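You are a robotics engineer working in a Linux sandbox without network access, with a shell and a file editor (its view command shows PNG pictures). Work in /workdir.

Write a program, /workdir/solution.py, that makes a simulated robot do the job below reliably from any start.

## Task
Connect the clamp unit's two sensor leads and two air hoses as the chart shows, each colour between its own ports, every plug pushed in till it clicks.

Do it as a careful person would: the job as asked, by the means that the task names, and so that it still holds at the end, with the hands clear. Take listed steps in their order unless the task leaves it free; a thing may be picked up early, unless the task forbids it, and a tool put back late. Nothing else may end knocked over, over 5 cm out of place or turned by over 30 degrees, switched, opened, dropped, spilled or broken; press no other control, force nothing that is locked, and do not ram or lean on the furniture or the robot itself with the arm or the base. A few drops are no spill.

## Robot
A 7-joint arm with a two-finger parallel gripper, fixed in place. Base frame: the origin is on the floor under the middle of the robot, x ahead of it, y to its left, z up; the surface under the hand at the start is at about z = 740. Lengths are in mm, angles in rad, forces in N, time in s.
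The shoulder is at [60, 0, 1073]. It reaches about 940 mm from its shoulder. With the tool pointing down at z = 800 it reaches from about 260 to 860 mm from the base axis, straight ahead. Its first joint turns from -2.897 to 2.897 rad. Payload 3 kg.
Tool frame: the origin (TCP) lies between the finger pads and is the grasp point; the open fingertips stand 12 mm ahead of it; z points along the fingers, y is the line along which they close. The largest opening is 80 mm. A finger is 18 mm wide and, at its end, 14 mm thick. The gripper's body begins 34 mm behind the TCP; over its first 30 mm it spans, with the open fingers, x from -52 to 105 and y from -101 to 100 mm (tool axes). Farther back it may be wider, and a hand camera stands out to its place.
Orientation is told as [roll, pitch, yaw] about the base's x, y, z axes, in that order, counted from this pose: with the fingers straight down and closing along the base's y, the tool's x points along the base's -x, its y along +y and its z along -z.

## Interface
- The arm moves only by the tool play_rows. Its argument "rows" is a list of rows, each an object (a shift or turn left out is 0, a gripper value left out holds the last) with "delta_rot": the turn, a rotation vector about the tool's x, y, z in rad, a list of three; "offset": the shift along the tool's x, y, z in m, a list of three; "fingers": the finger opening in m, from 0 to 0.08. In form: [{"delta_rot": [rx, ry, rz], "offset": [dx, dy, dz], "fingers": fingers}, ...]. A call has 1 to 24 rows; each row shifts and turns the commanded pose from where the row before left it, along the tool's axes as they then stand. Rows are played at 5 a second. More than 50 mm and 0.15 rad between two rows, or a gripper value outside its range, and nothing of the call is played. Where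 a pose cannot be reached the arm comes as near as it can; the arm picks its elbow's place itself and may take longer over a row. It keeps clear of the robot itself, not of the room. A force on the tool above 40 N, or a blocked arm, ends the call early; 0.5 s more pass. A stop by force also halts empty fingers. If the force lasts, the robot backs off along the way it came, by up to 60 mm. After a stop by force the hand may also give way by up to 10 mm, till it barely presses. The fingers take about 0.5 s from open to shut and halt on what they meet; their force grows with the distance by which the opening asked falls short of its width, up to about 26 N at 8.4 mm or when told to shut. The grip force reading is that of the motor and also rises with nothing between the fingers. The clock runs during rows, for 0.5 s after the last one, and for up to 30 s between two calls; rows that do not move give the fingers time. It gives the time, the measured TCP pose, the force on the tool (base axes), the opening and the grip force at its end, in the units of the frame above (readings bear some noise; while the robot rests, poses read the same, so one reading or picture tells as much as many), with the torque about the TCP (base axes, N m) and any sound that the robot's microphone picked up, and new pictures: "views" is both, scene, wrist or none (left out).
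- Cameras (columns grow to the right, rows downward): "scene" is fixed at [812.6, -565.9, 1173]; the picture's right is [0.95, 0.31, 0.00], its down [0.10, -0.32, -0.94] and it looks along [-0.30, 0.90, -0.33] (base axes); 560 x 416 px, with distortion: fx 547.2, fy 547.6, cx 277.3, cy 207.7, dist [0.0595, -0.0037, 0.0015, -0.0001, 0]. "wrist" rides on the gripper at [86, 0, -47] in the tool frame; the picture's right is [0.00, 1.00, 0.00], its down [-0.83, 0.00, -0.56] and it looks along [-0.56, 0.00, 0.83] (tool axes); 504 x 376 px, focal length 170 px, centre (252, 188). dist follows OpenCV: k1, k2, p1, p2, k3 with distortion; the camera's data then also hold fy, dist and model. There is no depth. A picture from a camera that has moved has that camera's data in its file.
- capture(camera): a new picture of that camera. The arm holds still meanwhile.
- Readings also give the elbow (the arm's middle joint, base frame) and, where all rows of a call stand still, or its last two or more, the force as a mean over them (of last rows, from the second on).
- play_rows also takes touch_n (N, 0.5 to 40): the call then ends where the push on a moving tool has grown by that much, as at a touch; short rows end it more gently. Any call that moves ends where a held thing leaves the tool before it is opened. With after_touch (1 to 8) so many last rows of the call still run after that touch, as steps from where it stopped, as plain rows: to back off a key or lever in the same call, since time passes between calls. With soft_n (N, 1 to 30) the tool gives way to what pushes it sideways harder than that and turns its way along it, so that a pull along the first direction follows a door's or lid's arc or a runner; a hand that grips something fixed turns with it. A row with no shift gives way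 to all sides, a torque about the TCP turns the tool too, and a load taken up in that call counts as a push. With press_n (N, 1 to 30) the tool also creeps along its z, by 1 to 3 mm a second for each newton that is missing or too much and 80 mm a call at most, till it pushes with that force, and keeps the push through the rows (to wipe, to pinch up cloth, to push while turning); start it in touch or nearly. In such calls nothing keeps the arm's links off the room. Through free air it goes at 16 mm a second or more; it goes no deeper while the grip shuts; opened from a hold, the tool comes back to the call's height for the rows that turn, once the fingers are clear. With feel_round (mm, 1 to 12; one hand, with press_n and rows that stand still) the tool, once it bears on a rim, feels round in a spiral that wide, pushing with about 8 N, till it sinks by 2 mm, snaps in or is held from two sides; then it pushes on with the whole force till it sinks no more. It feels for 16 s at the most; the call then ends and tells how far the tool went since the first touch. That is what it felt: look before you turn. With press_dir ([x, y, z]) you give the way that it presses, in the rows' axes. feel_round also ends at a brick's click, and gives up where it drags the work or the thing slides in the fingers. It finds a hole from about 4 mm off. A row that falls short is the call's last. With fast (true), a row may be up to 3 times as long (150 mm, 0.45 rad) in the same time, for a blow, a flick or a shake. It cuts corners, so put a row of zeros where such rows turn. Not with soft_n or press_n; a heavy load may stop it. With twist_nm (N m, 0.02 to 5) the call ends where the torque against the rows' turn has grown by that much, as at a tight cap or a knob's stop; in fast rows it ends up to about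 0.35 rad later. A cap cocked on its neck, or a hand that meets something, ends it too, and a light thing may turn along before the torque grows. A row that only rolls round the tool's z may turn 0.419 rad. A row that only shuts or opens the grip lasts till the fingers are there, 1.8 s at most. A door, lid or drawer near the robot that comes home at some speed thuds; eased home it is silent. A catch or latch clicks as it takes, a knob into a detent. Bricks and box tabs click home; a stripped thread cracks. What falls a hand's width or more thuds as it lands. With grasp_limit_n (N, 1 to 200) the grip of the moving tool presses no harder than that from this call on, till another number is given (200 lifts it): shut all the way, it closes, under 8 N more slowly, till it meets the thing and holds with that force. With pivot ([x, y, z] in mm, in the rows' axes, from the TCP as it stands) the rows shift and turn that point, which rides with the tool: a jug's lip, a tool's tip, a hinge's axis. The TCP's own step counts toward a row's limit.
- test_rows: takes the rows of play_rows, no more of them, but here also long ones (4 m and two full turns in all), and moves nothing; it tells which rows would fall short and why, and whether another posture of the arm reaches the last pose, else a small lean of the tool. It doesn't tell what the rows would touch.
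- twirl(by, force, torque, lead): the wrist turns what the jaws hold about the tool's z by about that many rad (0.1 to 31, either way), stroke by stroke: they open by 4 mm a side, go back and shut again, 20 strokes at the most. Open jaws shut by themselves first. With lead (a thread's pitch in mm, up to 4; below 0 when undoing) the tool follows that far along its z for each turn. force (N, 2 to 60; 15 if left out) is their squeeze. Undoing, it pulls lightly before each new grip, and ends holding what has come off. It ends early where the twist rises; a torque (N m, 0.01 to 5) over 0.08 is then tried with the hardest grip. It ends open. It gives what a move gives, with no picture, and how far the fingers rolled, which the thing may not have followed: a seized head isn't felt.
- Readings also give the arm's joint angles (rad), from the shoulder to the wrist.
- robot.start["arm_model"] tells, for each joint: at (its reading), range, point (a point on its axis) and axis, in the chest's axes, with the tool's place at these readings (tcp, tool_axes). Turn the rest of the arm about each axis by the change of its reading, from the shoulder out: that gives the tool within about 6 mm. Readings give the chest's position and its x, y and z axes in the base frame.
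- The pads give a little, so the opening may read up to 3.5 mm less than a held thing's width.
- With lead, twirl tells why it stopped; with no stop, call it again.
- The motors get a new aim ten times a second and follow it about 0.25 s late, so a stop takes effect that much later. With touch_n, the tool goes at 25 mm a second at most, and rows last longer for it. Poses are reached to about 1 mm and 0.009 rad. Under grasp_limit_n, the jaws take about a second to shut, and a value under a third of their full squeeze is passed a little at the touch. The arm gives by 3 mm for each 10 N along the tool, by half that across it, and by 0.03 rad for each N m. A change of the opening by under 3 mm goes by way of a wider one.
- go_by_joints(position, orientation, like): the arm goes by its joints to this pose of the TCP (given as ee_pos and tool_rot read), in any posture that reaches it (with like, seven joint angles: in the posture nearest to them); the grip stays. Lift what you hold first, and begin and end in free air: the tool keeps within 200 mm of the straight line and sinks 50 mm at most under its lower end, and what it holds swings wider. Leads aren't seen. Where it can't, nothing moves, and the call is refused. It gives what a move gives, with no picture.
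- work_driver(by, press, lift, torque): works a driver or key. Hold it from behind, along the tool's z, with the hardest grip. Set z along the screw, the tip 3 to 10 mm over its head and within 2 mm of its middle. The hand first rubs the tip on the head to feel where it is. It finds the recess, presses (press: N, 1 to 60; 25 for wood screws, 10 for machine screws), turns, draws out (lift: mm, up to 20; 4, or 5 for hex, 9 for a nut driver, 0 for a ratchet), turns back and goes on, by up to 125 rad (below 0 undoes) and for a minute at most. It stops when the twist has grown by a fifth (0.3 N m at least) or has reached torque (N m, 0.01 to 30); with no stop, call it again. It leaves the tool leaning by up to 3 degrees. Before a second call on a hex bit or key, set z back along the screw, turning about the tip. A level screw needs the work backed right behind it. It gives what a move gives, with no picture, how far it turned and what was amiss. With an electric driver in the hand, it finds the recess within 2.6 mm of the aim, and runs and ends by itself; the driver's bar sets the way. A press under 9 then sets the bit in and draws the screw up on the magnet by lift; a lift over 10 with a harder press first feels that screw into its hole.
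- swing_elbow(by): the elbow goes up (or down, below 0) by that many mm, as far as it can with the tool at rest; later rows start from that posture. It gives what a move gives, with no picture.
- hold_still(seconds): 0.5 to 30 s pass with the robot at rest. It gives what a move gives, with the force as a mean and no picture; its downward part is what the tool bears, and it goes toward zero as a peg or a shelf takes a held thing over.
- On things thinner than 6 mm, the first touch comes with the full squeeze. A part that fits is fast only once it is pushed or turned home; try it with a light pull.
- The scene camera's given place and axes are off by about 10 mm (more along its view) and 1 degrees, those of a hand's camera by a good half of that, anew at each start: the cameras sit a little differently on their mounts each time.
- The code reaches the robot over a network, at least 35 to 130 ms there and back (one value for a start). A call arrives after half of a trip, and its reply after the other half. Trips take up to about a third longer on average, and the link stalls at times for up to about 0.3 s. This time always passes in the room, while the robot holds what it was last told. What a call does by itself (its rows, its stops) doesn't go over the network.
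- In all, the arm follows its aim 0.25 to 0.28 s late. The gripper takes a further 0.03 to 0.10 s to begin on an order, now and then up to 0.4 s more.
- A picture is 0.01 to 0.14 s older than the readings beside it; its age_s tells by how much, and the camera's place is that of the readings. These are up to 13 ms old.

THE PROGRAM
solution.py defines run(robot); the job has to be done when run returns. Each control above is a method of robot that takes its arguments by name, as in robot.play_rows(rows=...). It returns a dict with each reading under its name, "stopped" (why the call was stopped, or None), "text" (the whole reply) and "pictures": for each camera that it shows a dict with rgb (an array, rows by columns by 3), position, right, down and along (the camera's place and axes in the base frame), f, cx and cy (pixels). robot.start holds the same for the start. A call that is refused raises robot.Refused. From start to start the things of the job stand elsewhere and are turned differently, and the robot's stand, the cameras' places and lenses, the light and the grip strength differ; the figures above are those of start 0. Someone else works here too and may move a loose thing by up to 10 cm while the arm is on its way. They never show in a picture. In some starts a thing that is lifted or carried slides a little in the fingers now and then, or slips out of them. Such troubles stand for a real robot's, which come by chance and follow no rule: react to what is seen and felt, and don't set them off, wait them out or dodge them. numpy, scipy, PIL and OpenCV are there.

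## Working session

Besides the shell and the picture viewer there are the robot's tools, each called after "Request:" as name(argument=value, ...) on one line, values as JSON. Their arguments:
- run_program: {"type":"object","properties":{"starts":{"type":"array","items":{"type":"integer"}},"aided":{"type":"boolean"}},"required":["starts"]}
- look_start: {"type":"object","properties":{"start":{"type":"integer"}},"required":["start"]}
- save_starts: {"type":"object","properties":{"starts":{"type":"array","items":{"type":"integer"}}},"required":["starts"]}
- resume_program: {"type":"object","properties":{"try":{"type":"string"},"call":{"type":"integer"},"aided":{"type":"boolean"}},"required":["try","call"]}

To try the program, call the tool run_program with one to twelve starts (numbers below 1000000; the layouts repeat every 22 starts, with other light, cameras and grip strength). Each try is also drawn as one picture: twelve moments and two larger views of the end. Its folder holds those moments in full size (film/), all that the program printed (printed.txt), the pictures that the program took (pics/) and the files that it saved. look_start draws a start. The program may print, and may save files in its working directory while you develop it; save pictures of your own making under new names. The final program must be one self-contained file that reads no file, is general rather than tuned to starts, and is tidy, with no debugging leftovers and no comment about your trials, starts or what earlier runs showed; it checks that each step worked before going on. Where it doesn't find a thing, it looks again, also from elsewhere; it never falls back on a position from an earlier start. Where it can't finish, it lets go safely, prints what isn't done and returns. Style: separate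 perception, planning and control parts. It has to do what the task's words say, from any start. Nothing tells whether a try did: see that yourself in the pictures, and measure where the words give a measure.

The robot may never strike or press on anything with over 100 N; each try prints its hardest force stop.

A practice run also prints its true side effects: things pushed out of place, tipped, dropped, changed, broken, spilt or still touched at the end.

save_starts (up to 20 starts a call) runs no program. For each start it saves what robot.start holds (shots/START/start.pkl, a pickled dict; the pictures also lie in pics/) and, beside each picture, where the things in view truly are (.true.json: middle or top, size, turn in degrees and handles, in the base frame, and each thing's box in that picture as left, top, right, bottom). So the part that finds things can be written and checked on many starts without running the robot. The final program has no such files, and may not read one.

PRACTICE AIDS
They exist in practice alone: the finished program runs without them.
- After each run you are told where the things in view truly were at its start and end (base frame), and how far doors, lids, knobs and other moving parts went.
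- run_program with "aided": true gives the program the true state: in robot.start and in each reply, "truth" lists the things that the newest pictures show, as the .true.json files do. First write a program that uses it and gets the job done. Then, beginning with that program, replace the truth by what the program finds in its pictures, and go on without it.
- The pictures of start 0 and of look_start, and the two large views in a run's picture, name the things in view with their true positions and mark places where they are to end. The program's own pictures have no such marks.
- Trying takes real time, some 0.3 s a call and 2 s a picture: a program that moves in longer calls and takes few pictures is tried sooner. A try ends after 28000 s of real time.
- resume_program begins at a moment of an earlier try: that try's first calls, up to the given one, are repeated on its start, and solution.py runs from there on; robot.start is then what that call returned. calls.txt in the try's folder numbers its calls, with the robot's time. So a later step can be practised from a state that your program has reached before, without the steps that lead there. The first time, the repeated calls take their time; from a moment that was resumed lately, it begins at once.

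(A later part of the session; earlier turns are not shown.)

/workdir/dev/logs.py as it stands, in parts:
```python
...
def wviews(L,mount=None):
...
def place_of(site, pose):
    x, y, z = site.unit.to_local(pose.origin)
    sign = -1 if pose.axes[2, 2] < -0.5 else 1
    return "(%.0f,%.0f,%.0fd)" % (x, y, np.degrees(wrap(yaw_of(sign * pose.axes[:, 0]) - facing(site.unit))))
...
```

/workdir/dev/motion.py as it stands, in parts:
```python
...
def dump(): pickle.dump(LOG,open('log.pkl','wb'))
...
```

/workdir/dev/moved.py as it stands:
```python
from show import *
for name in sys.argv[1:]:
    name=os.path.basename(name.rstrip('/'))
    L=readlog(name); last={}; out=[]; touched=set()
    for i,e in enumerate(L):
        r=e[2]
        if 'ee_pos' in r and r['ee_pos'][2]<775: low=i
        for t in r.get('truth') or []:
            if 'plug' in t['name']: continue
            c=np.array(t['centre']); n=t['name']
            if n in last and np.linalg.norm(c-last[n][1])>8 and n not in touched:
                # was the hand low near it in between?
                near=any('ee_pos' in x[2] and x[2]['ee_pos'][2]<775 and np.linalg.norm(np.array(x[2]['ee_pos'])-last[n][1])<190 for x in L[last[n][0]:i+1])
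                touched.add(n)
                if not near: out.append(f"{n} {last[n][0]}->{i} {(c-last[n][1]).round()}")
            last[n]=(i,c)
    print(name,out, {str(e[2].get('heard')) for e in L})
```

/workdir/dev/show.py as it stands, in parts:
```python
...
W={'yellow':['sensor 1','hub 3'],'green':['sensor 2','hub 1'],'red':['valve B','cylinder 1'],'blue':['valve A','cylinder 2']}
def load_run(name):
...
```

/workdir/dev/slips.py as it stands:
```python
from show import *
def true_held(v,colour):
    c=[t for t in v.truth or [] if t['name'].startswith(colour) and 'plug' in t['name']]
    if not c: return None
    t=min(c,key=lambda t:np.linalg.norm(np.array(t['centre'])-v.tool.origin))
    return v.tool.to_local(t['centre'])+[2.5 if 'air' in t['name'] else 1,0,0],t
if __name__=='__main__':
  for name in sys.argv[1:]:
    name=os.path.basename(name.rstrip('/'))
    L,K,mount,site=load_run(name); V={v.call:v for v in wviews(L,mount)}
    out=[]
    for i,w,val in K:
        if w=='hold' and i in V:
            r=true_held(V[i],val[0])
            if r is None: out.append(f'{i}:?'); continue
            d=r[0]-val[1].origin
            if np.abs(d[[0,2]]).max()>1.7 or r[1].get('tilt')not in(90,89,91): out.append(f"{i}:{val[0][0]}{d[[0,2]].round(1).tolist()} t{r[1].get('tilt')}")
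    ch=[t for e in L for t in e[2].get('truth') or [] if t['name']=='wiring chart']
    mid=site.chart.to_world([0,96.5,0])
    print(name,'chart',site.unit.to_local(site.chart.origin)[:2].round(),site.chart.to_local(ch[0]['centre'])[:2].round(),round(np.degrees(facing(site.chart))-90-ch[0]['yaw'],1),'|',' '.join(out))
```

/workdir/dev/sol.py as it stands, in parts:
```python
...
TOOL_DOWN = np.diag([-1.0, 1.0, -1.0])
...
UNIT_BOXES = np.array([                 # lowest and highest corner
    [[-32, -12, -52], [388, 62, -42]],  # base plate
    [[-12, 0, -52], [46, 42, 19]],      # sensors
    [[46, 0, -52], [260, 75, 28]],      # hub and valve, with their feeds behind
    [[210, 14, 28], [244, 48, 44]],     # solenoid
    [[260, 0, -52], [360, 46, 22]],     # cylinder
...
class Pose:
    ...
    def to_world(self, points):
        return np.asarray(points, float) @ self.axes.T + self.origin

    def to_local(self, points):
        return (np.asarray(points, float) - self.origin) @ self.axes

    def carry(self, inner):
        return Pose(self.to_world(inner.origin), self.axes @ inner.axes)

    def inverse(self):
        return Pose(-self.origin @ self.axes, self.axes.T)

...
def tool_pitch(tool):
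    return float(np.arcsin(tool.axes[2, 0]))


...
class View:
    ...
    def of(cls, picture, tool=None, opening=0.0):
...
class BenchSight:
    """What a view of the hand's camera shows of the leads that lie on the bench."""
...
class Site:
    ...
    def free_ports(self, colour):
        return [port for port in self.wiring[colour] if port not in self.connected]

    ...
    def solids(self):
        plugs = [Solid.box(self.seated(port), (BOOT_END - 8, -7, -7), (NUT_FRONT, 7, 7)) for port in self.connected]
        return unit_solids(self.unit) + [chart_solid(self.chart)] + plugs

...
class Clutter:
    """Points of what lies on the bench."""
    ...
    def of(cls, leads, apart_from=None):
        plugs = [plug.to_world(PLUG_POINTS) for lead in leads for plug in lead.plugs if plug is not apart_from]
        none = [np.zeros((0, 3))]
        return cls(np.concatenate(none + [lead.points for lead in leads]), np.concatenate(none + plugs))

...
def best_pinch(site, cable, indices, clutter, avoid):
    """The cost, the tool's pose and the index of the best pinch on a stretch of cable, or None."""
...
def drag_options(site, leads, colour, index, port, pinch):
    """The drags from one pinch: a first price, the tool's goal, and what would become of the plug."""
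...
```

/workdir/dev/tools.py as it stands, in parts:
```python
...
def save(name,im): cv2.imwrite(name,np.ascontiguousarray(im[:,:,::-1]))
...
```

Request:
run_program(starts=[2,7,11,12,14,15,17,6,3,19], aided=true)

```text
start 2: the program ran to its end; ended at 560 s after 178 calls; force stops 0; side effects: none; picture: runs/011_start2/film.png
truly, at the start (base frame, mm): yellow sensor lead middle [172.0, 462.0, 744.0]; yellow sensor plug middle [221.0, 563.0, 747.0], turned -35.0 degrees; yellow sensor plug middle [249.0, 537.0, 747.0], turned -35.0 degrees; green sensor lead middle [227.0, 433.0, 744.0]; green sensor plug middle [316.0, 499.0, 747.0], turned -65.0 degrees; green sensor plug middle [334.0, 454.0, 747.0], turned -68.0 degrees; blue air hose middle [484.0, 82.0, 743.0]; blue air plug middle [584.0, 132.0, 747.0], turned -76.0 degrees; blue air plug middle [596.0, 84.0, 747.0], turned -76.0 degrees; red air hose middle [703.0, -112.0, 743.0]; red air plug middle [752.0, -11.0, 747.0], turned -39.0 degrees; red air plug middle [791.0, -43.0, 747.0], turned -39.0 degrees
truly, at the end (base frame, mm): yellow sensor lead middle [360.0, 305.0, 767.0]; yellow sensor plug middle [384.0, 423.0, 792.0], turned -44.0 degrees; yellow sensor plug middle [481.0, 326.0, 791.0], turned -45.0 degrees; green sensor lead middle [358.0, 304.0, 766.0]; green sensor plug middle [408.0, 399.0, 792.0], turned -45.0 degrees; green sensor plug middle [439.0, 368.0, 792.0], turned -45.0 degrees; blue air hose middle [508.0, 157.0, 768.0]; blue air plug middle [533.0, 276.0, 792.0], turned -45.0 degrees; blue air plug middle [628.0, 182.0, 792.0], turned -45.0 degrees; red air hose middle [497.0, 166.0, 775.0]; red air plug middle [587.0, 222.0, 793.0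], turned -47.0 degrees; red air plug middle [557.0, 252.0, 792.0], turned -45.0 degrees; wiring chart middle [740.0, 416.0, 873.0], turned -39.0 degrees
Setback: the plug did not click into valve B
All eight plugs have clicked into their ports.

start 7: the program ran to its end; ended at 483 s after 173 calls; force stops 0; side effects: none; picture: runs/011_start7/film.png
truly, at the start (base frame, mm): yellow sensor lead middle [25.0, 582.0, 743.0]; yellow sensor plug middle [111.0, 653.0, 747.0], turned -64.0 degrees; yellow sensor plug middle [133.0, 608.0, 747.0], turned -64.0 degrees; green sensor lead middle [213.0, 477.0, 743.0]; green sensor plug middle [251.0, 580.0, 747.0], turned -34.0 degrees; green sensor plug middle [293.0, 552.0, 747.0], turned -34.0 degrees; blue air hose middle [502.0, 151.0, 743.0]; blue air plug middle [543.0, 255.0, 747.0], turned -34.0 degrees; blue air plug middle [585.0, 227.0, 747.0], turned -34.0 degrees; red air hose middle [642.0, 112.0, 743.0]; red air plug middle [731.0, 181.0, 747.0], turned -65.0 degrees; red air plug middle [751.0, 136.0, 747.0], turned -65.0 degrees; wiring chart middle [704.0, 531.0, 873.0], turned -43.0 degrees
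truly, at the end (base frame, mm): yellow sensor lead middle [325.0, 409.0, 771.0]; yellow sensor plug middle [348.0, 529.0, 792.0], turned -45.0 degrees; yellow sensor plug middle [446.0, 432.0, 792.0], turned -45.0 degrees; green sensor lead middle [316.0, 416.0, 768.0]; green sensor plug middle [373.0, 505.0, 792.0], turned -44.0 degrees; green sensor plug middle [403.0, 474.0, 792.0], turned -45.0 degrees; blue air hose middle [473.0, 262.0, 768.0]; blue air plug middle [498.0, 382.0, 792.0], turned -45.0 degrees; blue air plug middle [593.0, 287.0, 792.0], turned -45.0 degrees; red air hose middle [462.0, 268.0, 769.0]; red air plug middle [522.0, 358.0, 792.0], turned -45.0 degrees; red air plug middle [552.0, 328.0, 792.0], turned -45.0 degrees; wiring chart middle [704.0, 531.0, 873.0], turned -43.0 degrees
Setback: the fingers came down on something
All eight plugs have clicked into their ports.

start 11: the program ran to its end; ended at 517 s after 184 calls; force stops 0; side effects: none; picture: runs/011_start11/film.png
truly, at the start (base frame, mm): yellow sensor lead middle [136.0, 441.0, 743.0]; yellow sensor plug middle [193.0, 536.0, 747.0], turned -44.0 degrees; yellow sensor plug middle [229.0, 501.0, 747.0], turned -44.0 degrees; green sensor lead middle [270.0, 282.0, 743.0]; green sensor plug middle [333.0, 373.0, 747.0], turned -48.0 degrees; green sensor plug middle [367.0, 336.0, 747.0], turned -48.0 degrees; blue air hose middle [595.0, 42.0, 743.0]; blue air plug middle [694.0, 96.0, 747.0], turned -74.0 degrees; blue air plug middle [707.0, 48.0, 747.0], turned -74.0 degrees; red air hose middle [751.0, -53.0, 743.0]; red air plug middle [816.0, 39.0, 747.0], turned -49.0 degrees; red air plug middle [849.0, 1.0, 747.0], turned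 -49.0 degrees; wiring chart middle [768.0, 462.0, 873.0], turned -50.0 degrees
truly, at the end (base frame, mm): yellow sensor lead middle [361.0, 303.0, 771.0]; yellow sensor plug middle [384.0, 423.0, 792.0], turned -45.0 degrees; yellow sensor plug middle [481.0, 326.0, 792.0], turned -45.0 degrees; green sensor lead middle [351.0, 309.0, 767.0]; green sensor plug middle [408.0, 399.0, 792.0], turned -44.0 degrees; green sensor plug middle [439.0, 367.0, 791.0], turned -44.0 degrees; blue air hose middle [512.0, 155.0, 767.0]; blue air plug middle [533.0, 276.0, 792.0], turned -45.0 degrees; blue air plug middle [628.0, 181.0, 791.0], turned -45.0 degrees; red air hose middle [498.0, 162.0, 768.0]; red air plug middle [558.0, 252.0, 792.0], turned -45.0 degrees; red air plug middle [587.0, 222.0, 792.0], turned -45.0 degrees; wiring chart middle [768.0, 462.0, 873.0], turned -50.0 degrees
Setback: the arm stopped in row 5: the held thing left the tool
All eight plugs have clicked into their ports.

start 12: the program ran to its end; ended at 478 s after 173 calls; force stops 0; side effects: none; picture: runs/011_start12/film.png
truly, at the start (base frame, mm): yellow sensor lead middle [314.0, 643.0, 743.0]; yellow sensor plug middle [311.0, 754.0, 747.0], turned -12.0 degrees; yellow sensor plug middle [360.0, 744.0, 747.0], turned -12.0 degrees; green sensor lead middle [219.0, 402.0, 743.0]; green sensor plug middle [277.0, 496.0, 747.0], turned -45.0 degrees; green sensor plug middle [313.0, 460.0, 747.0], turned -45.0 degrees; blue air hose middle [561.0, 108.0, 743.0]; blue air plug middle [636.0, 192.0, 747.0], turned -55.0 degrees; blue air plug middle [665.0, 151.0, 747.0], turned -55.0 degrees; red air hose middle [684.0, -30.0, 743.0]; red air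 plug middle [719.0, 77.0, 747.0], turned -31.0 degrees; red air plug middle [761.0, 51.0, 747.0], turned -31.0 degrees
truly, at the end (base frame, mm): yellow sensor lead middle [361.0, 373.0, 771.0]; yellow sensor plug middle [384.0, 494.0, 792.0], turned -45.0 degrees; yellow sensor plug middle [481.0, 396.0, 792.0], turned -45.0 degrees; green sensor lead middle [350.0, 381.0, 768.0]; green sensor plug middle [408.0, 470.0, 792.0], turned -45.0 degrees; green sensor plug middle [439.0, 439.0, 792.0], turned -45.0 degrees; blue air hose middle [511.0, 226.0, 768.0]; blue air plug middle [533.0, 347.0, 792.0], turned -45.0 degrees; blue air plug middle [628.0, 252.0, 792.0], turned -45.0 degrees; red air hose middle [497.0, 233.0, 769.0]; red air plug middle [557.0, 323.0, 792.0], turned -45.0 degrees; red air plug middle [587.0, 293.0, 792.0], turned -45.0 degrees; wiring chart middle [640.0, 621.0, 873.0], turned -36.0 degrees
All eight plugs have clicked into their ports.

start 14: the program ran to its end; ended at 522 s after 185 calls; force stops 0; side effects: none; picture: runs/011_start14/film.png
truly, at the start (base frame, mm): yellow sensor lead middle [285.0, 576.0, 743.0]; yellow sensor plug middle [293.0, 686.0, 747.0], turned -17.0 degrees; yellow sensor plug middle [340.0, 672.0, 747.0], turned -17.0 degrees; green sensor lead middle [394.0, 603.0, 743.0]; blue air hose middle [649.0, 95.0, 743.0]; blue air plug middle [676.0, 204.0, 747.0], turned -27.0 degrees; blue air plug middle [721.0, 181.0, 747.0], turned -27.0 degrees; red air hose middle [744.0, 14.0, 743.0]; red air plug middle [821.0, 96.0, 747.0], turned -57.0 degrees; red air plug middle [849.0, 54.0, 747.0], turned -57.0 degrees
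truly, at the end (base frame, mm): yellow sensor lead middle [429.0, 376.0, 768.0]; yellow sensor plug middle [455.0, 494.0, 792.0], turned -45.0 degrees; yellow sensor plug middle [552.0, 397.0, 792.0], turned -46.0 degrees; green sensor lead middle [423.0, 381.0, 773.0]; green sensor plug middle [479.0, 470.0, 792.0], turned -43.0 degrees; green sensor plug middle [510.0, 439.0, 792.0], turned -45.0 degrees; blue air hose middle [580.0, 227.0, 767.0]; blue air plug middle [604.0, 347.0, 792.0], turned -46.0 degrees; blue air plug middle [699.0, 252.0, 792.0], turned -45.0 degrees; red air hose middle [569.0, 233.0, 769.0]; red air plug middle [628.0, 323.0, 792.0], turned -45.0 degrees; red air plug middle [658.0, 293.0, 792.0], turned -45.0 degrees; wiring chart middle [756.0, 518.0, 873.0], turned -37.0 degrees
All eight plugs have clicked into their ports.

start 15: the program ran to its end; ended at 493 s after 181 calls; force stops 0; side effects: none; picture: runs/011_start15/film.png
truly, at the start (base frame, mm): yellow sensor lead middle [226.0, 464.0, 743.0]; yellow sensor plug middle [293.0, 554.0, 747.0], turned -50.0 degrees; yellow sensor plug middle [325.0, 511.0, 747.0], turned -46.0 degrees; green sensor lead middle [316.0, 485.0, 744.0]; green sensor plug middle [381.0, 572.0, 747.0], turned -51.0 degrees; green sensor plug middle [415.0, 537.0, 747.0], turned -49.0 degrees; blue air hose middle [553.0, 126.0, 743.0]; blue air plug middle [647.0, 188.0, 747.0], turned -69.0 degrees; blue air plug middle [664.0, 141.0, 747.0], turned -70.0 degrees; red air hose middle [742.0, -7.0, 743.0]; red air plug middle [783.0, 97.0, 747.0], turned -35.0 degrees; red air plug middle [824.0, 69.0, 747.0], turned -35.0 degrees
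truly, at the end (base frame, mm): yellow sensor lead middle [396.0, 338.0, 770.0]; yellow sensor plug middle [419.0, 459.0, 792.0], turned -45.0 degrees; yellow sensor plug middle [516.0, 361.0, 791.0], turned -45.0 degrees; green sensor lead middle [386.0, 345.0, 768.0]; green sensor plug middle [443.0, 434.0, 792.0], turned -44.0 degrees; green sensor plug middle [474.0, 404.0, 792.0], turned -45.0 degrees; blue air hose middle [543.0, 192.0, 768.0]; blue air plug middle [569.0, 312.0, 792.0], turned -46.0 degrees; blue air plug middle [664.0, 217.0, 792.0], turned -45.0 degrees; red air hose middle [532.0, 198.0, 768.0]; red air plug middle [593.0, 288.0, 792.0], turned -45.0 degrees; red air plug middle [622.0, 258.0, 792.0], turned -45.0 degrees; wiring chart middle [683.0, 516.0, 873.0], turned -38.0 degrees
All eight plugs have clicked into their ports.

start 17: the program ran to its end; ended at 860 s after 273 calls; force stops 0; side effects: none; picture: runs/011_start17/film.png
truly, at the start (base frame, mm): yellow sensor lead middle [264.0, 559.0, 745.0]; yellow sensor plug middle [272.0, 669.0, 747.0], turned -17.0 degrees; yellow sensor plug middle [320.0, 655.0, 747.0], turned -17.0 degrees; green sensor lead middle [268.0, 567.0, 744.0]; green sensor plug middle [370.0, 606.0, 747.0], turned -83.0 degrees; green sensor plug middle [379.0, 557.0, 747.0], turned -82.0 degrees; blue air hose middle [551.0, 26.0, 743.0]; blue air plug middle [632.0, 104.0, 747.0], turned -59.0 degrees; blue air plug middle [658.0, 61.0, 747.0], turned -59.0 degrees; red air hose middle [846.0, -11.0, 743.0]; red air plug middle [836.0, 101.0, 747.0], turned -8.0 degrees; red air plug middle [886.0, 94.0, 747.0], turned -8.0 degrees
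truly, at the end (base frame, mm): yellow sensor lead middle [398.0, 354.0, 767.0]; yellow sensor plug middle [335.0, 475.0, 749.0], turned -114.0 degrees; yellow sensor plug middle [481.0, 326.0, 792.0], turned -45.0 degrees; green sensor lead middle [359.0, 386.0, 747.0]; green sensor plug middle [352.0, 509.0, 747.0], turned -4.0 degrees; green sensor plug middle [363.0, 470.0, 747.0], turned 16.0 degrees; blue air hose middle [511.0, 155.0, 768.0]; blue air plug middle [533.0, 276.0, 792.0], turned -45.0 degrees; blue air plug middle [628.0, 181.0, 792.0], turned -45.0 degrees; red air hose middle [502.0, 159.0, 768.0]; red air plug middle [557.0, 252.0, 792.0], turned -45.0 degrees; red air plug middle [587.0, 222.0, 792.0], turned -45.0 degrees; wiring chart middle [718.0, 419.0, 873.0], turned -51.0 degrees
Setback: no way was found to a plug of the yellow lead
Setback: no way was found to a plug of the yellow lead
Setback: no way was found to a plug of the yellow lead
Setback: no way was found to a plug of the yellow lead
Setback: no way was found to a plug of the yellow lead
Setback: no way was found to a plug of the green lead
Setback: no way was found to a plug of the green lead
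Setback: no way was found to a plug of the green lead
Setback: no way was found to a plug of the green lead
Setback: no way was found to a plug of the green lead
Setback: no way was found to a plug of the yellow lead
Setback: no way was found to a plug of the yellow lead
Setback: no way was found to a plug of the yellow lead
Setback: no way was found to a plug of the yellow lead
Setback: no way was found to a plug of the yellow lead
Setback: no way was found to a plug of the green lead
Setback: no way was found to a plug of the green lead
Setback: no way was found to a plug of the green lead
Setback: no way was found to a plug of the green lead
Setback: no way was found to a plug of the green lead
Setback: no way was found to a plug of the yellow lead
Setback: no way was found to a plug of the yellow lead
Not done: green to sensor 2, green to hub 1, yellow to sensor 1

start 6: the program ran to its end; ended at 467 s after 163 calls; force stops 0; side effects: none; picture: runs/011_start6/film.png
truly, at the start (base frame, mm): yellow sensor lead middle [256.0, 386.0, 743.0]; yellow sensor plug middle [302.0, 487.0, 747.0], turned -37.0 degrees; yellow sensor plug middle [341.0, 456.0, 747.0], turned -38.0 degrees; green sensor lead middle [327.0, 498.0, 743.0]; green sensor plug middle [391.0, 588.0, 747.0], turned -48.0 degrees; green sensor plug middle [424.0, 551.0, 747.0], turned -48.0 degrees; blue air hose middle [573.0, 31.0, 743.0]; blue air plug middle [631.0, 127.0, 747.0], turned -44.0 degrees; blue air plug middle [667.0, 93.0, 747.0], turned -44.0 degrees; red air hose middle [782.0, 79.0, 743.0]; red air plug middle [884.0, 127.0, 747.0], turned -78.0 degrees; red air plug middle [894.0, 78.0, 747.0], turned -78.0 degrees
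truly, at the end (base frame, mm): yellow sensor lead middle [431.0, 305.0, 767.0]; yellow sensor plug middle [454.0, 424.0, 792.0], turned -47.0 degrees; yellow sensor plug middle [552.0, 326.0, 792.0], turned -45.0 degrees; green sensor lead middle [420.0, 311.0, 767.0]; green sensor plug middle [478.0, 399.0, 791.0], turned -45.0 degrees; green sensor plug middle [510.0, 368.0, 792.0], turned -45.0 degrees; blue air hose middle [579.0, 157.0, 768.0]; blue air plug middle [604.0, 276.0, 792.0], turned -45.0 degrees; blue air plug middle [699.0, 181.0, 792.0], turned -45.0 degrees; red air hose middle [568.0, 163.0, 769.0]; red air plug middle [628.0, 252.0, 792.0], turned -45.0 degrees; red air plug middle [658.0, 222.0, 792.0], turned -45.0 degrees; wiring chart middle [842.0, 456.0, 873.0], turned -32.0 degrees
All eight plugs have clicked into their ports.

start 3: the program ran to its end; ended at 501 s after 172 calls; force stops 0; side effects: none; picture: runs/011_start3/film.png
truly, at the start (base frame, mm): yellow sensor lead middle [143.0, 674.0, 744.0]; yellow sensor plug middle [226.0, 750.0, 747.0], turned -64.0 degrees; yellow sensor plug middle [255.0, 689.0, 747.0], turned -66.0 degrees; green sensor lead middle [226.0, 694.0, 743.0]; green sensor plug middle [323.0, 746.0, 747.0], turned -73.0 degrees; green sensor plug middle [336.0, 698.0, 747.0], turned -75.0 degrees; blue air hose middle [660.0, 229.0, 743.0]; blue air plug middle [742.0, 307.0, 747.0], turned -59.0 degrees; blue air plug middle [767.0, 264.0, 747.0], turned -59.0 degrees; red air hose middle [712.0, 32.0, 743.0]; red air plug middle [748.0, 138.0, 747.0], turned -32.0 degrees; red air plug middle [790.0, 111.0, 747.0], turned -32.0 degrees
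truly, at the end (base frame, mm): yellow sensor lead middle [361.0, 445.0, 768.0]; yellow sensor plug middle [383.0, 565.0, 792.0], turned -47.0 degrees; yellow sensor plug middle [481.0, 467.0, 792.0], turned -45.0 degrees; green sensor lead middle [349.0, 452.0, 767.0]; green sensor plug middle [408.0, 541.0, 792.0], turned -45.0 degrees; green sensor plug middle [439.0, 510.0, 791.0], turned -45.0 degrees; blue air hose middle [513.0, 295.0, 768.0]; blue air plug middle [533.0, 418.0, 792.0], turned -46.0 degrees; blue air plug middle [628.0, 323.0, 791.0], turned -45.0 degrees; red air hose middle [498.0, 304.0, 769.0]; red air plug middle [558.0, 393.0, 792.0], turned -45.0 degrees; red air plug middle [587.0, 364.0, 793.0], turned -45.0 degrees; wiring chart middle [782.0, 599.0, 873.0], turned -52.0 degrees
All eight plugs have clicked into their ports.

start 19: the program ran to its end; ended at 520 s after 188 calls; force stops 0; side effects: none; picture: runs/011_start19/film.png
truly, at the start (base frame, mm): yellow sensor lead middle [186.0, 543.0, 743.0]; yellow sensor plug middle [242.0, 638.0, 747.0], turned -43.0 degrees; yellow sensor plug middle [278.0, 604.0, 747.0], turned -43.0 degrees; green sensor lead middle [254.0, 466.0, 743.0]; green sensor plug middle [302.0, 566.0, 747.0], turned -39.0 degrees; green sensor plug middle [341.0, 535.0, 747.0], turned -39.0 degrees; blue air hose middle [453.0, 330.0, 743.0]; blue air plug middle [557.0, 369.0, 747.0], turned -83.0 degrees; blue air plug middle [565.0, 320.0, 747.0], turned -82.0 degrees; red air hose middle [676.0, 64.0, 743.0]; red air plug middle [719.0, 168.0, 747.0], turned -36.0 degrees; red air plug middle [759.0, 139.0, 747.0], turned -36.0 degrees
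truly, at the end (base frame, mm): yellow sensor lead middle [325.0, 479.0, 770.0]; yellow sensor plug middle [348.0, 600.0, 791.0], turned -45.0 degrees; yellow sensor plug middle [446.0, 503.0, 792.0], turned -46.0 degrees; green sensor lead middle [315.0, 486.0, 768.0]; green sensor plug middle [373.0, 576.0, 792.0], turned -44.0 degrees; green sensor plug middle [403.0, 545.0, 792.0], turned -45.0 degrees; blue air hose middle [473.0, 333.0, 768.0]; blue air plug middle [498.0, 453.0, 792.0], turned -45.0 degrees; blue air plug middle [593.0, 358.0, 792.0], turned -45.0 degrees; red air hose middle [463.0, 338.0, 769.0]; red air plug middle [522.0, 428.0, 792.0], turned -44.0 degrees; red air plug middle [552.0, 399.0, 792.0], turned -45.0 degrees; wiring chart middle [660.0, 722.0, 873.0], turned -50.0 degrees
Setback: the plug sits badly in the fingers
All eight plugs have clicked into their ports.
```

```bash
cd /workdir; head -30 runs/011_start17/notes.txt; echo; grep -B12 -A8 trouble runs/011_start2/notes.txt; for s in 7 11 19; do echo; grep -B5 -A5 trouble runs/011_start$s/notes.txt; done; cd dev; python3 moved.py ../runs/010* ../runs/011*
```

```text
3 coarse score=0.83
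10 calibration lock=0.78 misfit=0.20 count=8 unit=[393.7,433.5,792.0]
11 chart score=1.00 read=True
14 ends colour=green at=(-97,78,-38d) (-138,106,-37d) covered=8 step=Grasp cost=18.90
14 ends colour=yellow at=(-253,81,29d) (-209,106,27d) covered=1 step=Grasp cost=0.00
16 close off=[-1.5,0.5,0.0] turn=0.00 cost=0.00 pitch=0.00
20 grip short=-0.53 width=13.70
21 hold quality=0.91 x=-0.80 z=0.38 tip=3.50 width=13.70
23 hold quality=0.92 x=-1.99 z=0.91 tip=2.43 width=13.70
25 push clicked=True miss=[-0.0,-0.2,-0.1]
26 pull stopped=True moved=0.00
30 ends colour=yellow at=(-71,-9,76d) covered=1 step=NoneType cost=None
30 trouble text=no way was found to a plug of the yellow lead
34 ends colour=yellow at=(-71,-8,69d) covered=1 step=NoneType cost=None
34 trouble text=no way was found to a plug of the yellow lead
38 ends colour=yellow at=(-70,-9,77d) covered=1 step=NoneType cost=None
38 trouble text=no way was found to a plug of the yellow lead
43 ends colour=yellow at=(-71,-8,69d) covered=0 step=NoneType cost=None
43 trouble text=no way was found to a plug of the yellow lead
48 ends colour=yellow at=(-70,-9,76d) covered=1 step=NoneType cost=None
48 trouble text=no way was found to a plug of the yellow lead
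53 ends colour=green at=(-84,24,45d) (-48,4,65d) covered=0 step=NoneType cost=None
53 trouble text=no way was found to a plug of the green lead
58 ends colour=green at=(-83,24,43d) (-47,4,65d) covered=2 step=NoneType cost=None
58 trouble text=no way was found to a plug of the green lead
63 ends colour=green at=(-83,24,44d) (-36,1,-101d) covered=0 step=NoneType cost=None
63 trouble text=no way was found to a plug of the green lead
69 ends colour=green at=(-84,24,44d) (-48,4,64d) covered=2 step=NoneType cost=None
69 trouble text=no way was found to a plug of the green lead
75 ends colour=green at=(-84,24,43d) (-48,4,65d) covered=2 step=NoneType cost=None

114 close off=[-0.6,0.2,0.0] turn=-0.00 cost=0.00 pitch=0.00
118 grip short=0.13 width=13.10
119 hold quality=0.89 x=2.66 z=-0.82 tip=-3.82 width=13.10
121 hold quality=0.93 x=-0.38 z=-1.73 tip=-9.68 width=13.10
123 push clicked=False miss=[-12.3,0.9,-0.3]
124 feel clicked=False miss=[-12.0,2.9,-0.3]
126 hold quality=0.93 x=-1.38 z=-0.30 tip=-2.43 width=13.20
128 push clicked=False miss=[-12.3,-0.7,-0.3]
129 feel clicked=False miss=[-12.5,2.0,0.4]
131 hold quality=0.93 x=-1.15 z=-0.34 tip=-2.36 width=13.20
133 push clicked=False miss=[-12.3,-0.1,-0.4]
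134 feel clicked=False miss=[-13.0,2.8,9.8]
135 trouble text=the plug did not click into valve B
142 ends colour=red at=(508,-64,28d) (568,-58,-9d) covered=0 step=Grasp cost=25.00
144 close off=[-0.1,0.3,0.0] turn=-0.00 cost=0.00 pitch=0.00
148 grip short=0.03 width=13.20
149 hold quality=0.84 x=4.21 z=-0.80 tip=-10.82 width=13.20
151 hold quality=0.92 x=-2.71 z=0.72 tip=5.91 width=13.10
153 push clicked=True miss=[0.7,-0.2,0.4]
154 pull stopped=True moved=0.00
159 ends colour=red at=(393,-113,-70d) covered=0 step=Grasp cost=13.50

24 push clicked=True miss=[-0.6,0.1,0.3]
25 pull stopped=True moved=0.00
30 ends colour=green at=(-103,-45,35d) covered=0 step=Grasp cost=33.30
32 close off=[-0.1,0.7,0.0] turn=0.03 cost=18.90 pitch=0.00
34 close off=[-0.5,0.7,0.0] turn=0.05 cost=18.90 pitch=0.00
37 trouble text=the fingers came down on something
42 ends colour=green at=(-103,-45,40d) covered=0 step=Drag cost=40.99
44 cable shift=0.50 turn=-0.00
49 pinch short=1.35 width=2.50 pitch=0.00 at=(-59,-98,36d) to=(-96,-151,-5d)
55 ends colour=green at=(-113,-101,50d) covered=0 step=Grasp cost=0.00
57 close off=[-0.6,0.5,0.0] turn=0.02 cost=0.00 pitch=0.00

13 ends colour=green at=(50,-87,-4d) (0,-84,-4d) covered=0 step=Grasp cost=0.00
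13 ends colour=yellow at=(-214,-67,2d) (-164,-67,2d) covered=0 step=Grasp cost=0.00
15 close off=[-1.0,-0.1,0.0] turn=-0.01 cost=0.00 pitch=0.00
19 grip short=0.53 width=13.60
20 hold quality=0.92 x=-1.61 z=0.74 tip=0.70 width=13.60
21 trouble text=the arm stopped in row 5: the held thing left the tool
25 ends colour=green at=(0,-84,-4d) (57,-86,-3d) covered=0 step=Grasp cost=25.00
25 ends colour=yellow at=(-215,-68,2d) (-165,-67,1d) covered=0 step=Grasp cost=0.00
27 close off=[-0.8,0.5,0.0] turn=0.04 cost=0.00 pitch=0.00
31 grip short=-0.17 width=13.30
32 hold quality=0.91 x=-2.46 z=0.98 tip=2.72 width=13.30

106 pull stopped=True moved=0.00
110 ends colour=blue at=(347,-65,-32d) covered=0 step=Grasp cost=13.50
112 close off=[-1.1,0.5,0.0] turn=-0.02 cost=13.50 pitch=0.00
116 grip short=0.08 width=13.10
117 hold quality=0.87 x=10.62 z=-2.74 tip=-5.25 width=13.00
117 trouble text=the plug sits badly in the fingers
123 ends colour=blue at=(347,-60,-37d) covered=0 step=Drag cost=36.18
125 cable shift=0.00 turn=-0.00
129 pinch short=-0.12 width=1.90 pitch=0.00 at=(318,-99,-34d) to=(337,-161,3d)
134 ends colour=blue at=(368,-127,-57d) covered=0 step=Grasp cost=0.00
136 close off=[-0.7,0.3,0.0] turn=-0.02 cost=0.00 pitch=0.00
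010_start10 [] {'snap', 'None'}
010_start13 [] {'snap', 'None'}
010_start16 [] {'snap', 'None'}
010_start18 [] {'snap', 'None'}
010_start4 [] {'snap', 'None'}
010_start5 [] {'snap', 'None'}
010_start8 [] {'snap', 'None'}
010_start9 [] {'snap', 'None'}
011_start11 [] {'snap', 'None'}
011_start12 [] {'snap', 'None'}
011_start14 [] {'snap', 'None'}
011_start15 [] {'snap', 'None'}
011_start17 [] {'snap', 'None'}
011_start19 [] {'snap', 'None'}
011_start2 [] {'snap', 'None'}
011_start3 [] {'snap', 'None'}
011_start6 [] {'snap', 'None'}
011_start7 [] {'snap', 'None'}
```

```bash
cd /workdir/dev && python3 show.py p 011_start17 "[12,13,14,16,30,29]" 2 1.4 && cp v/a.png v/b.png; python3 show.py c 011_start2 118 141; python3 show.py p 011_start2 "[119,121,126,131]" 2 2.5 "[130,130,380,340]"; cat t3.py; cat logs.py
```

```text
118 ['set_fingers', 'grip'] {} 4 [568.6 -68.4 -37.9] F [-0.   1.  -0.5] 13.1  
119 ['check_hold', 'take'] {} 3 [568.7 -68.4 -37.9] F [ 0.4 -0.5 -0.1] 13.1  
120 ['insert', 'advance'] {'touch_n': 7} 18 [243.6 -50.   32.8] F [-0.1  1.1  0.8] 13.1  
121 ['check_hold', 'insert'] {'touch_n': 7} 3 [244.7 -51.5   7.1] F [ 0.3  0.1 -0.5] 13.1  
122 ['insert', 'advance'] {'touch_n': 6} 5 [243.9 -35.5   8.6] F [ 0.4  0.  -0.5] 13.1  
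123 ['push_home', 'insert'] {'touch_n': 15} 13 [243.1 -31.3   8.4] F [-1.  -1.6 -0.3] 13.1  stopped in row 6: the force on the tool changed by as much a
124 ['push_home', 'insert'] {'press_n': 17, 'feel_round': 6} 4 [241.6 -31.    8.4] F [ 4.4 -7.2  0.7] 13.2  
125 ['insert', 'advance'] {'touch_n': 20} 9 [240.2 -54.    8.8] F [ 0.1 -0.5 -0.2] 13.2  
126 ['check_hold', 'insert'] {'touch_n': 7} 3 [243.4 -50.3   8.8] F [ 0.4 -0.2 -0.9] 13.2  
127 ['insert', 'advance'] {'touch_n': 6} 4 [244.4 -35.4   8.5] F [-0.1  0.3 -0.2] 13.2  
128 ['push_home', 'insert'] {'touch_n': 15} 13 [244.6 -31.2   8.4] F [-0.1 -2.1  1.5] 13.2  stopped in row 6: the force on the tool changed by as much a
129 ['push_home', 'insert'] {'press_n': 17, 'feel_round': 6} 4 [242.6 -31.2   9.1] F [ 2.3 -7.1  0.5] 13.2  
130 ['insert', 'advance'] {'touch_n': 20} 9 [241.2 -52.4  10. ] F [ 0.9  0.6 -0.3] 13.2  
131 ['check_hold', 'insert'] {'touch_n': 7} 3 [243.9 -50.    8.8] F [ 0.  -0.1 -0.2] 13.2  
132 ['insert', 'advance'] {'touch_n': 6} 4 [243.9 -35.5   8.9] F [-0.2 -0.5 -0.8] 13.2  
133 ['push_home', 'insert'] {'touch_n': 15} 13 [244.1 -31.2   8.3] F [ 0.3 -1.3  0.7] 13.2  stopped in row 6: the force on the tool changed by as much a
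134 ['push_home', 'insert'] {'press_n': 17, 'feel_round': 6} 4 [241.8 -31.7  18.5] F [-1.7 -7.4 -1.2] 13.2  
135 ['insert', 'advance'] {'touch_n': 20} 9 [242.5 -52.7  20.4] F [ 0.1  0.5 -0.6] 13.2  
136 ['let_go'] {'touch_n': 7} 17 [567.2 -69.9  32.5] F [ 0.1 -0.8  0.6] 13.2  
137 ['let_go', '<module>'] {'touch_n': 3} 18 [569.2 -70.  -30.2] F [-0.4  0.1  0.6] 13.2  stopped in row 18: the force on the tool changed by as much 
138 ['set_fingers', 'let_go'] {} 4 [569.3 -70.1 -30.1] F [-0.2 -0.4 -0.7] 24.3  
139 ['let_go', '<module>'] {} 2 [568.4 -70.9  -1.1] F [ 1.   0.4 -0.1] 24.3  
140 ['set_fingers', 'let_go'] {} 4 [568.6 -70.5  -1. ] F [-0.   0.6  0.6] 24.3  
141 ['look_from', 'find_leads'] {} 23 [ 173.2 -110.3  170.7] F [0.1 1.8 0.2] 24.3  
from show import *
import time
W={'yellow':['sensor 1','hub 3'],'green':['sensor 2','hub 1'],'red':['valve B','cylinder 1'],'blue':['valve A','cylinder 2']}
for name,call,conn in eval(sys.argv[1]):
    L,K,mount,site=load_run(name); site.connected={p:c for c in conn for p in W[c]}
    v=[v for v in wviews(L,mount) if v.call==call][0]
    t0=time.time(); S=BenchSight(v,site.unit,site.solids()); leads=S.leads({c:len(site.free_ports(c)) for c in W}); print(name,call,round(time.time()-t0,1))
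    for c in W:
        if not leads[c].plugs: continue
        t0=time.time(); st=plan_step(site,leads,c,0,[])
        print('  ',c,[place_of(site,p) for p in leads[c].plugs],[len(e) for e in leads[c].cables],leads[c].covered,type(st).__name__,st and (place_of(site,st.tool),round(tool_pitch(st.tool),2),round(st.cost)),isinstance(st,Drag) and place_of(site,st.goal),round(time.time()-t0,2))
import sys,os,glob,pickle,cv2,numpy as np
sys.path.insert(0,'/workdir/dev')
import sol
from sol import *
from tools import save,up,grid,label
def readlog(path):
    if not path.endswith('.pkl'): path=f'/workdir/runs/{path}/log.pkl'
    L=pickle.load(open(path,'rb'))
    for e in L:
        r=e[2]
        for k,p in (r.get('pictures') or {}).items(): p['rgb']=cv2.imdecode(p['rgb'],1)
    return L
def pose_of(r):
    roll,pitch,yaw=r['tool_rot']; return tool_pose(r['ee_pos'],yaw,pitch,roll)
def wviews(L,mount=None):
    out=[]
    for i,e in enumerate(L):
        r=e[2]
        if 'wrist' in (r.get('pictures') or {}) and 'ee_pos' in r:
            v=View.of(r['pictures']['wrist'],pose_of(r),r['grip_width'])
            if mount is not None: v=v.mounted(mount)
            v.__dict__['call']=i; v.__dict__['truth']=r.get('truth'); v.__dict__['stack']=e[3]
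            out.append(v)
    return out
def u8(im): return np.clip(im,0,255).astype(np.uint8)
def calib_log(L,verbose=False):
    V=wviews(L); gm=V[0].tool.inverse().carry(V[0].camera); V=wviews(L,gm)
    sc,unit=find_unit([View.of(L[0][2]['pictures']['scene']),V[1]])
    sl,unit=lock_on_ports(V[2],unit)
    mount,u2,mis,cnt=calibrate(V[2:10],unit,gm)
    if verbose: print(round(sc,2),round(sl,2),unit.origin.round(1),round(mis,3),cnt,u2.origin.round(2),round(facing(u2),4),mount.origin.round(2))
    return mount,u2
def place_of(site, pose):
    x, y, z = site.unit.to_local(pose.origin)
    sign = -1 if pose.axes[2, 2] < -0.5 else 1
    return "(%.0f,%.0f,%.0fd)" % (x, y, np.degrees(wrap(yaw_of(sign * pose.axes[:, 0]) - facing(site.unit))))
sol.note=lambda *a,**k:None
sol.keep=lambda *a,**k:None
```

View /workdir/dev/v/b.png

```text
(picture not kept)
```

View /workdir/dev/v/a.png

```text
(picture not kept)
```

```bash
cd /workdir/dev && python3 slips.py ../runs/011*; cat t_hold2.py; python3 - <<'E'
from slips import *
L,K,mount,site=load_run('011_start2'); V={v.call:v for v in wviews(L,mount)}
for i,w,val in K:
    if w=='hold' and 115<i<135:
        r=true_held(V[i],val[0]); print(i,val[1].origin.round(1),np.degrees(Rotation.from_matrix((TOOL_DOWN@val[1].axes)).as_rotvec()).round(1),r, np.degrees(tool_pitch(V[i].tool)))
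E
```

```text
011_start11 chart [242. 193.] [ 1. 92.] 3.8 | 34:g[-0.6, 5.9] t99 49:g[2.0, -0.2] t90 113:b[1.3, -0.7] t85 141:b[1.6, -0.4] t93 158:r[-0.3, -0.7] t86 175:r[1.8, -0.3] t86
011_start12 chart [106. 162.] [ 1. 95.] 0.7 | 83:y[1.9, -0.7] t91 85:y[1.9, 0.4] t90 164:r[1.1, 0.7] t87
011_start14 chart [209. 119.] [ 1. 98.] 0.6 | 35:g[2.3, -1.0] t93 79:y[2.0, -0.4] t91 82:y[1.5, 0.0] t93 142:b[1.7, -0.4] t91 159:r[0.4, -1.3] t85 176:r[1.1, -0.6] t86
011_start15 chart [155. 111.] [  1. 102.] -1.0 | 78:y[-0.2, 6.7] t97 92:y[-2.4, -0.0] t90 94:y[4.4, -1.2] t90 136:b[-2.2, 0.5] t90 138:b[-2.2, 0.7] t90 170:r[-0.1, -2.1] t92
011_start17 chart [231. 125.] [ 1. 94.] 1.2 | 21:y[1.8, 0.0] t88
011_start19 chart [129. 204.] [ 0. 89.] 2.1 | 72:y[1.6, 0.2] t93 102:b[2.7, 0.1] t100 117:b[-3.7, 0.1] t90 143:b[2.0, -0.1] t83 176:r[-1.8, 0.2] t90 178:r[1.0, -0.2] t83
011_start2 chart [270. 132.] [  3. 102.] 2.8 | 37:g[-2.1, 0.3] t90 55:y[1.0, 0.6] t97 88:b[4.8, -1.8] t90 102:b[-2.3, -0.2] t90 121:r[0.4, 0.7] t108 126:r[-0.1, -0.4] t101 131:r[0.0, -0.4] t101 151:r[2.1, -0.8] t85 168:r[3.3, -1.7] t88
011_start3 chart [247. 195.] [ 1. 98.] 1.2 | 39:y[3.9, -1.3] t91 56:g[0.3, 0.3] t94 102:b[3.4, -0.9] t82 129:b[-0.4, 0.4] t93 146:r[0.0, 0.1] t84 163:r[-0.3, -0.0] t87
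011_start6 chart [270. 186.] [ 4. 99.] 0.1 | 38:y[3.0, 0.2] t90 40:y[2.9, -0.4] t90 74:g[0.0, 0.8] t93 108:b[0.4, -0.0] t82 137:r[0.0, -0.6] t84 152:r[-2.1, 0.2] t90 154:r[0.1, 0.3] t83
011_start7 chart [253. 140.] [ 2. 99.] 0.9 | 20:g[-1.8, -0.3] t89 94:y[1.8, -0.4] t91 113:b[0.1, -0.1] t84 128:b[-5.0, 0.6] t90 130:b[1.9, -1.0] t82 145:r[-1.7, -0.4] t91 147:r[0.4, -0.7] t86 162:r[-2.4, -0.4] t90 164:r[0.4, -0.6] t88
from t_hold import samples,glob,os,np,time,sys
from show import *
S=samples([os.path.basename(p) for a in sys.argv[1:] for p in glob.glob('../runs/'+a)]); E=[]
t0=time.time()
for name,i,v,c,held,tr,t,site in S:
    p,q=held_plug(BenchSight(v,site.unit,site.solids()),c,v.tool.carry(held))
    h=v.tool.inverse().carry(p); tip=np.degrees(np.arcsin(p.axes[2,0]))
    e=np.r_[h.origin-tr,tip-(t['tilt']-90),t['tilt']-90,q]; E.append(e)
    if abs(e[0])>2 or abs(e[2])>1.3 or abs(e[4])>2 or abs(e[3])>4 or q<0.8: print(name,i,c,e.round(2),(held.origin-tr).round(1))
E=np.array(E); print(len(E),(time.time()-t0)/len(E)); print(E.mean(0).round(2),E.std(0).round(2))
for c in LEAD_COLOURS: m=[s[3]==c for s in S]; print(c,E[m].mean(0).round(2),E[m].std(0).round(2))
119 [-3.7  0.   7.1] [ 0.1  0.  -0. ] (array([-5.34066801,  0.07665042,  6.9998607 ]), {'name': 'red air plug', 'centre': [752.0, -11.0, 747.0], 'size': [14.0, 14.0, 51.0], 'yaw': -39.0, 'tilt': 90, 'foot_top_z': [740.0, 754.0]}) 6.212020862233431e-18
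121 [-5.1  0.   7.2] [ 0.1 -1.  -0. ] (array([-4.70551819,  0.14969152,  7.87896567]), {'name': 'red air plug', 'centre': [535.0, 229.0, 791.0], 'size': [14.0, 14.0, 51.0], 'yaw': -45.0, 'tilt': 108, 'foot_top_z': [776.0, 806.0]}) 0.9740282517223996
126 [-5.1  0.   8.1] [ 0.1 -7.8 -0. ] (array([-5.2488503 , -0.41944157,  7.73494588]), {'name': 'red air plug', 'centre': [535.0, 230.0, 792.0], 'size': [14.0, 14.0, 51.0], 'yaw': -44.0, 'tilt': 101, 'foot_top_z': [779.0, 804.0]}) 7.677634454753035
131 [-5.   0.   8.1] [ 0.1 -7.8 -0. ] (array([-4.96097498,  0.09352448,  7.72172944]), {'name': 'red air plug', 'centre': [535.0, 230.0, 792.0], 'size': [14.0, 14.0, 51.0], 'yaw': -45.0, 'tilt': 101, 'foot_top_z': [780.0, 804.0]}) 8.136000690857687
```

```bash
cd /workdir/dev && cat > dbg.py <<'E'
from show import *
def setup(name,call,conn):
    L,K,mount,site=load_run(name); site.connected=dict(conn)
    v=[v for v in wviews(L,mount) if v.call==call][0]
    S=BenchSight(v,site.unit,site.solids()); leads=S.leads({c:len(site.free_ports(c)) for c in W})
    return site,S,leads
COL={'yellow':(200,170,0),'green':(0,150,0),'red':(220,0,0),'blue':(0,0,230)}
def draw(site,leads,steps=(),win=(-300,650,-280,260),k=1.3):
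    im=np.full((int((win[3]-win[2])*k),int((win[1]-win[0])*k),3),255,np.uint8)
    def px(p):
        q=site.unit.to_local(p); return np.c_[(q[...,0]-win[0])*k,(win[3]-q[...,1])*k].astype(np.int32)
    for lo,hi in UNIT_BOXES: cv2.rectangle(im,tuple(px(site.unit.to_world([lo]))[0].tolist()),tuple(px(site.unit.to_world([hi]))[0].tolist()),(90,90,90))
    cv2.polylines(im,[px(site.chart.to_world([[-210,0,0],[210,0,0],[210,195,0],[-210,195,0]]))],True,(90,90,90))
    for c,l in leads.items():
        for p in px(l.points): cv2.circle(im,tuple(p.tolist()),1,tuple(int(255-(255-x)*.4) for x in COL[c]),-1)
        for p,cb in zip(l.plugs,l.cables):
            cv2.polylines(im,[px(p.to_world([[-15,-7,0],[15,-7,0],[25,0,0],[15,7,0],[-15,7,0]]))],True,COL[c])
            if len(cb): cv2.polylines(im,[px(cb)],False,COL[c])
    for st in steps:
        if st is None: continue
        for t in [st.tool]+([st.goal] if isinstance(st,Drag) else []):
            for s in (1,-1): cv2.polylines(im,[px(t.to_world([[-9,12*s,0],[9,12*s,0],[9,26*s,0],[-9,26*s,0]]))],True,(0,0,0))
            cv2.line(im,*[tuple(q.tolist()) for q in px(t.to_world([[0,0,0],[-20,0,0]]))],(0,0,0))
        if isinstance(st,Drag): cv2.arrowedLine(im,*[tuple(q.tolist()) for q in px(np.array([st.tool.origin,st.goal.origin]))],(200,0,200),1,tipLength=.1)
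    return im
E
python3 - <<'E'
from dbg import *
site,S,leads=setup('011_start17',30,{'hub 3':'yellow'})
for c in ('yellow','green'):
  for idx,cable in enumerate(leads[c].cables):
    print(c,len(cable))
    cl=Clutter.of(leads.values())
    for st in ((3,10),(10,20),(20,37),(37,60)):
        p=best_pinch(site,cable,np.arange(*st),cl,[])
        print(st,p and (round(p[0]),place_of(site,p[1]),p[2]), p and len(list(drag_options(site,leads,c,idx,W[c][0],p))))
save('v/a.png',draw(site,leads,win=(-250,300,-220,200),k=2))
E
```

```text
yellow 69
(3, 10) None None
(10, 20) None None
(20, 37) None None
(37, 60) (97, '(57,-63,-11d)', np.int64(49)) 6
green 7
(3, 10) None None
(10, 20) None None
(20, 37) None None
(37, 60) None None
green 10
(3, 10) None None
(10, 20) None None
(20, 37) None None
(37, 60) None None
```

View /workdir/dev/v/a.png

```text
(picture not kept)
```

```bash
cd /workdir/dev && nproc && cat t_hold.py | head -30; cat > t_hold3.py <<'E'
from slips import *
from multiprocessing import Pool
def collect(names):
    S=[]
    for name in names:
        L,K,mount,site=load_run(name); V={v.call:v for v in wviews(L,mount)}
        for i,w,val in K:
            if w=='hold' and i in V and V[i].opening>11:
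                r=true_held(V[i],val[0])
                if r is None or np.linalg.norm(r[0])>25: continue
                S.append((name,i,V[i],val[0],val[1],r[0],r[1],site,'insert' in V[i].stack))
    return S
def one(s):
    name,i,v,c,held,tr,t,site,ins=s
    p,q=FN(BenchSight(v,site.unit,site.solids()),c,v.tool.carry(held))
    h=v.tool.inverse().carry(p); tip=np.degrees(np.arcsin(p.axes[2,0])); tt=t['tilt']-90
    nose=15+(13 if 'air' in t['name'] else 10); off=2.5 if 'air' in t['name'] else 1
    nz=p.to_world([nose,0,0])[2]-(t['centre'][2]+(nose-off)*np.sin(np.radians(tt)))
    b=v.tool.carry(held); bz=b.to_world([nose,0,0])[2]-(t['centre'][2]+(nose-off)*np.sin(np.radians(tt)))
    return np.r_[h.origin-tr,tip-tt,tt,q,nz,bz,ins]
def evaluate(fn,S,show=True):
    global FN; FN=fn
    import time; t0=time.time()
    with Pool(os.cpu_count()) as P: E=np.array(P.map(one,S))
    print('time',round((time.time()-t0)*os.cpu_count()/len(S),2),'cols: x y z tip truetip q nose believed_nose')
    for ins in (0,1):
        m=E[:,-1]==ins; print('insert' if ins else 'bench',m.sum(),E[m].mean(0)[:-1].round(2),E[m].std(0)[:-1].round(2),'|nose|>1.5:',(abs(E[m,6])>1.5).sum(),'>2.5:',(abs(E[m,6])>2.5).sum())
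    if show:
        for s,e in zip(S,E):
            if e[-1] and (abs(e[6])>2 or abs(e[3])>4.5): print(s[0],s[1],s[3],e[:-1].round(1))
    return E
if __name__=='__main__':
    S=collect([os.path.basename(p) for a in sys.argv[1:] for p in sorted(glob.glob('../runs/'+a))])
    pickle.dump(S,open('/tmp/holds.pkl','wb'))
    evaluate(held_plug,S)
E
OMP_NUM_THREADS=1 OPENBLAS_NUM_THREADS=1 python3 t_hold3.py '010*' '011*'
```

```text
2
from slips import *
import time
def faces():
    S=PLUG_SECTION; F=[]
    side=lambda a,b,k: prism(a,b,S[[k,(k+1)%8]])
    for k in (0,1,2): F.append(side(NUT_START,NUT_FRONT,k))
    for k in (0,1,2): F.append(side(SLEEVE_END,NUT_START,k))
    F.append(prism(SLEEVE_END,SLEEVE_END,S)); F.append(BOOT)
    return F
FACES=faces()
def shading_fit(view,guess,spread,soft=1.0,w=1.0,start=None):
    hull=np.r_[SLEEVE,NUT]
    spread=np.array(spread,float)
    def pose(x): return guess.nudged([x[0]*spread[0],x[3]*0.5,x[1]*spread[1],0,x[2]*spread[2],0])
    x=np.zeros(4) if start is None else start
    for it in range(2):
        p=pose(x)
        pixels=pixels_around(view,p.to_world(hull),1.5)
        pixels=pixels[depth_inside(view,p.to_world(TAIL*[1,1.6,1.6]),pixels)<0]
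        seen=values_at(view.rgb,pixels); seen=seen/np.percentile(seen.max(1),80)
        mid=view.project(p.to_world([-5,0,0])); d=pixels-mid
        sector=np.floor((np.arctan2(d[:,0],d[:,1])/(2*np.pi)+0.5)*10+0.5).astype(int)%10
        back=np.eye(10)[sector]
        def res(x):
            q=pose(x); lay=back
            for f in FACES:
                c=ramp(depth_inside(view,q.to_world(f),pixels),-soft,soft)[:,None]
                lay=np.c_[lay*(1-c),c]
            col=np.linalg.solve(lay.T@lay+0.01*np.eye(lay.shape[1]),lay.T@seen)
            return np.r_[(lay@col-seen).ravel()*8*w,x]
time 0.52 cols: x y z tip truetip q nose believed_nose
bench 144 [-1.46  0.34  0.26  1.84  0.15  0.89  0.67 -0.21] [1.53 0.4  0.75 3.92 1.16 0.02 1.79 0.85] |nose|>1.5: 48 >2.5: 29
insert 144 [ 0.32  0.36 -0.33 -1.22 -0.05  0.92 -0.2  -0.04] [1.03 0.37 0.67 1.79 3.63 0.02 0.85 1.54] |nose|>1.5: 4 >2.5: 4
010_start16 100 blue [ 3.4  0.3 -2.5 -6.2  8.   0.8 -0.5 -0. ]
011_start11 34 green [ 2.2  0.3 -0.8 -9.4  9.   0.9 -3.1  2.2]
011_start2 121 red [-0.1  0.1  1.  -8.3 18.   0.9 -4.2 -7.1]
011_start2 126 red [ 1.4  0.7  0.8 -8.5 11.   0.9 -3.9 -4.8]
011_start2 131 red [ 1.1  0.2  0.9 -9.  11.   0.9 -4.3 -5.1]
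011_start2 168 red [-7.4 -0.3  3.4  5.3 -2.   0.8 -1.1 -0.8]
```

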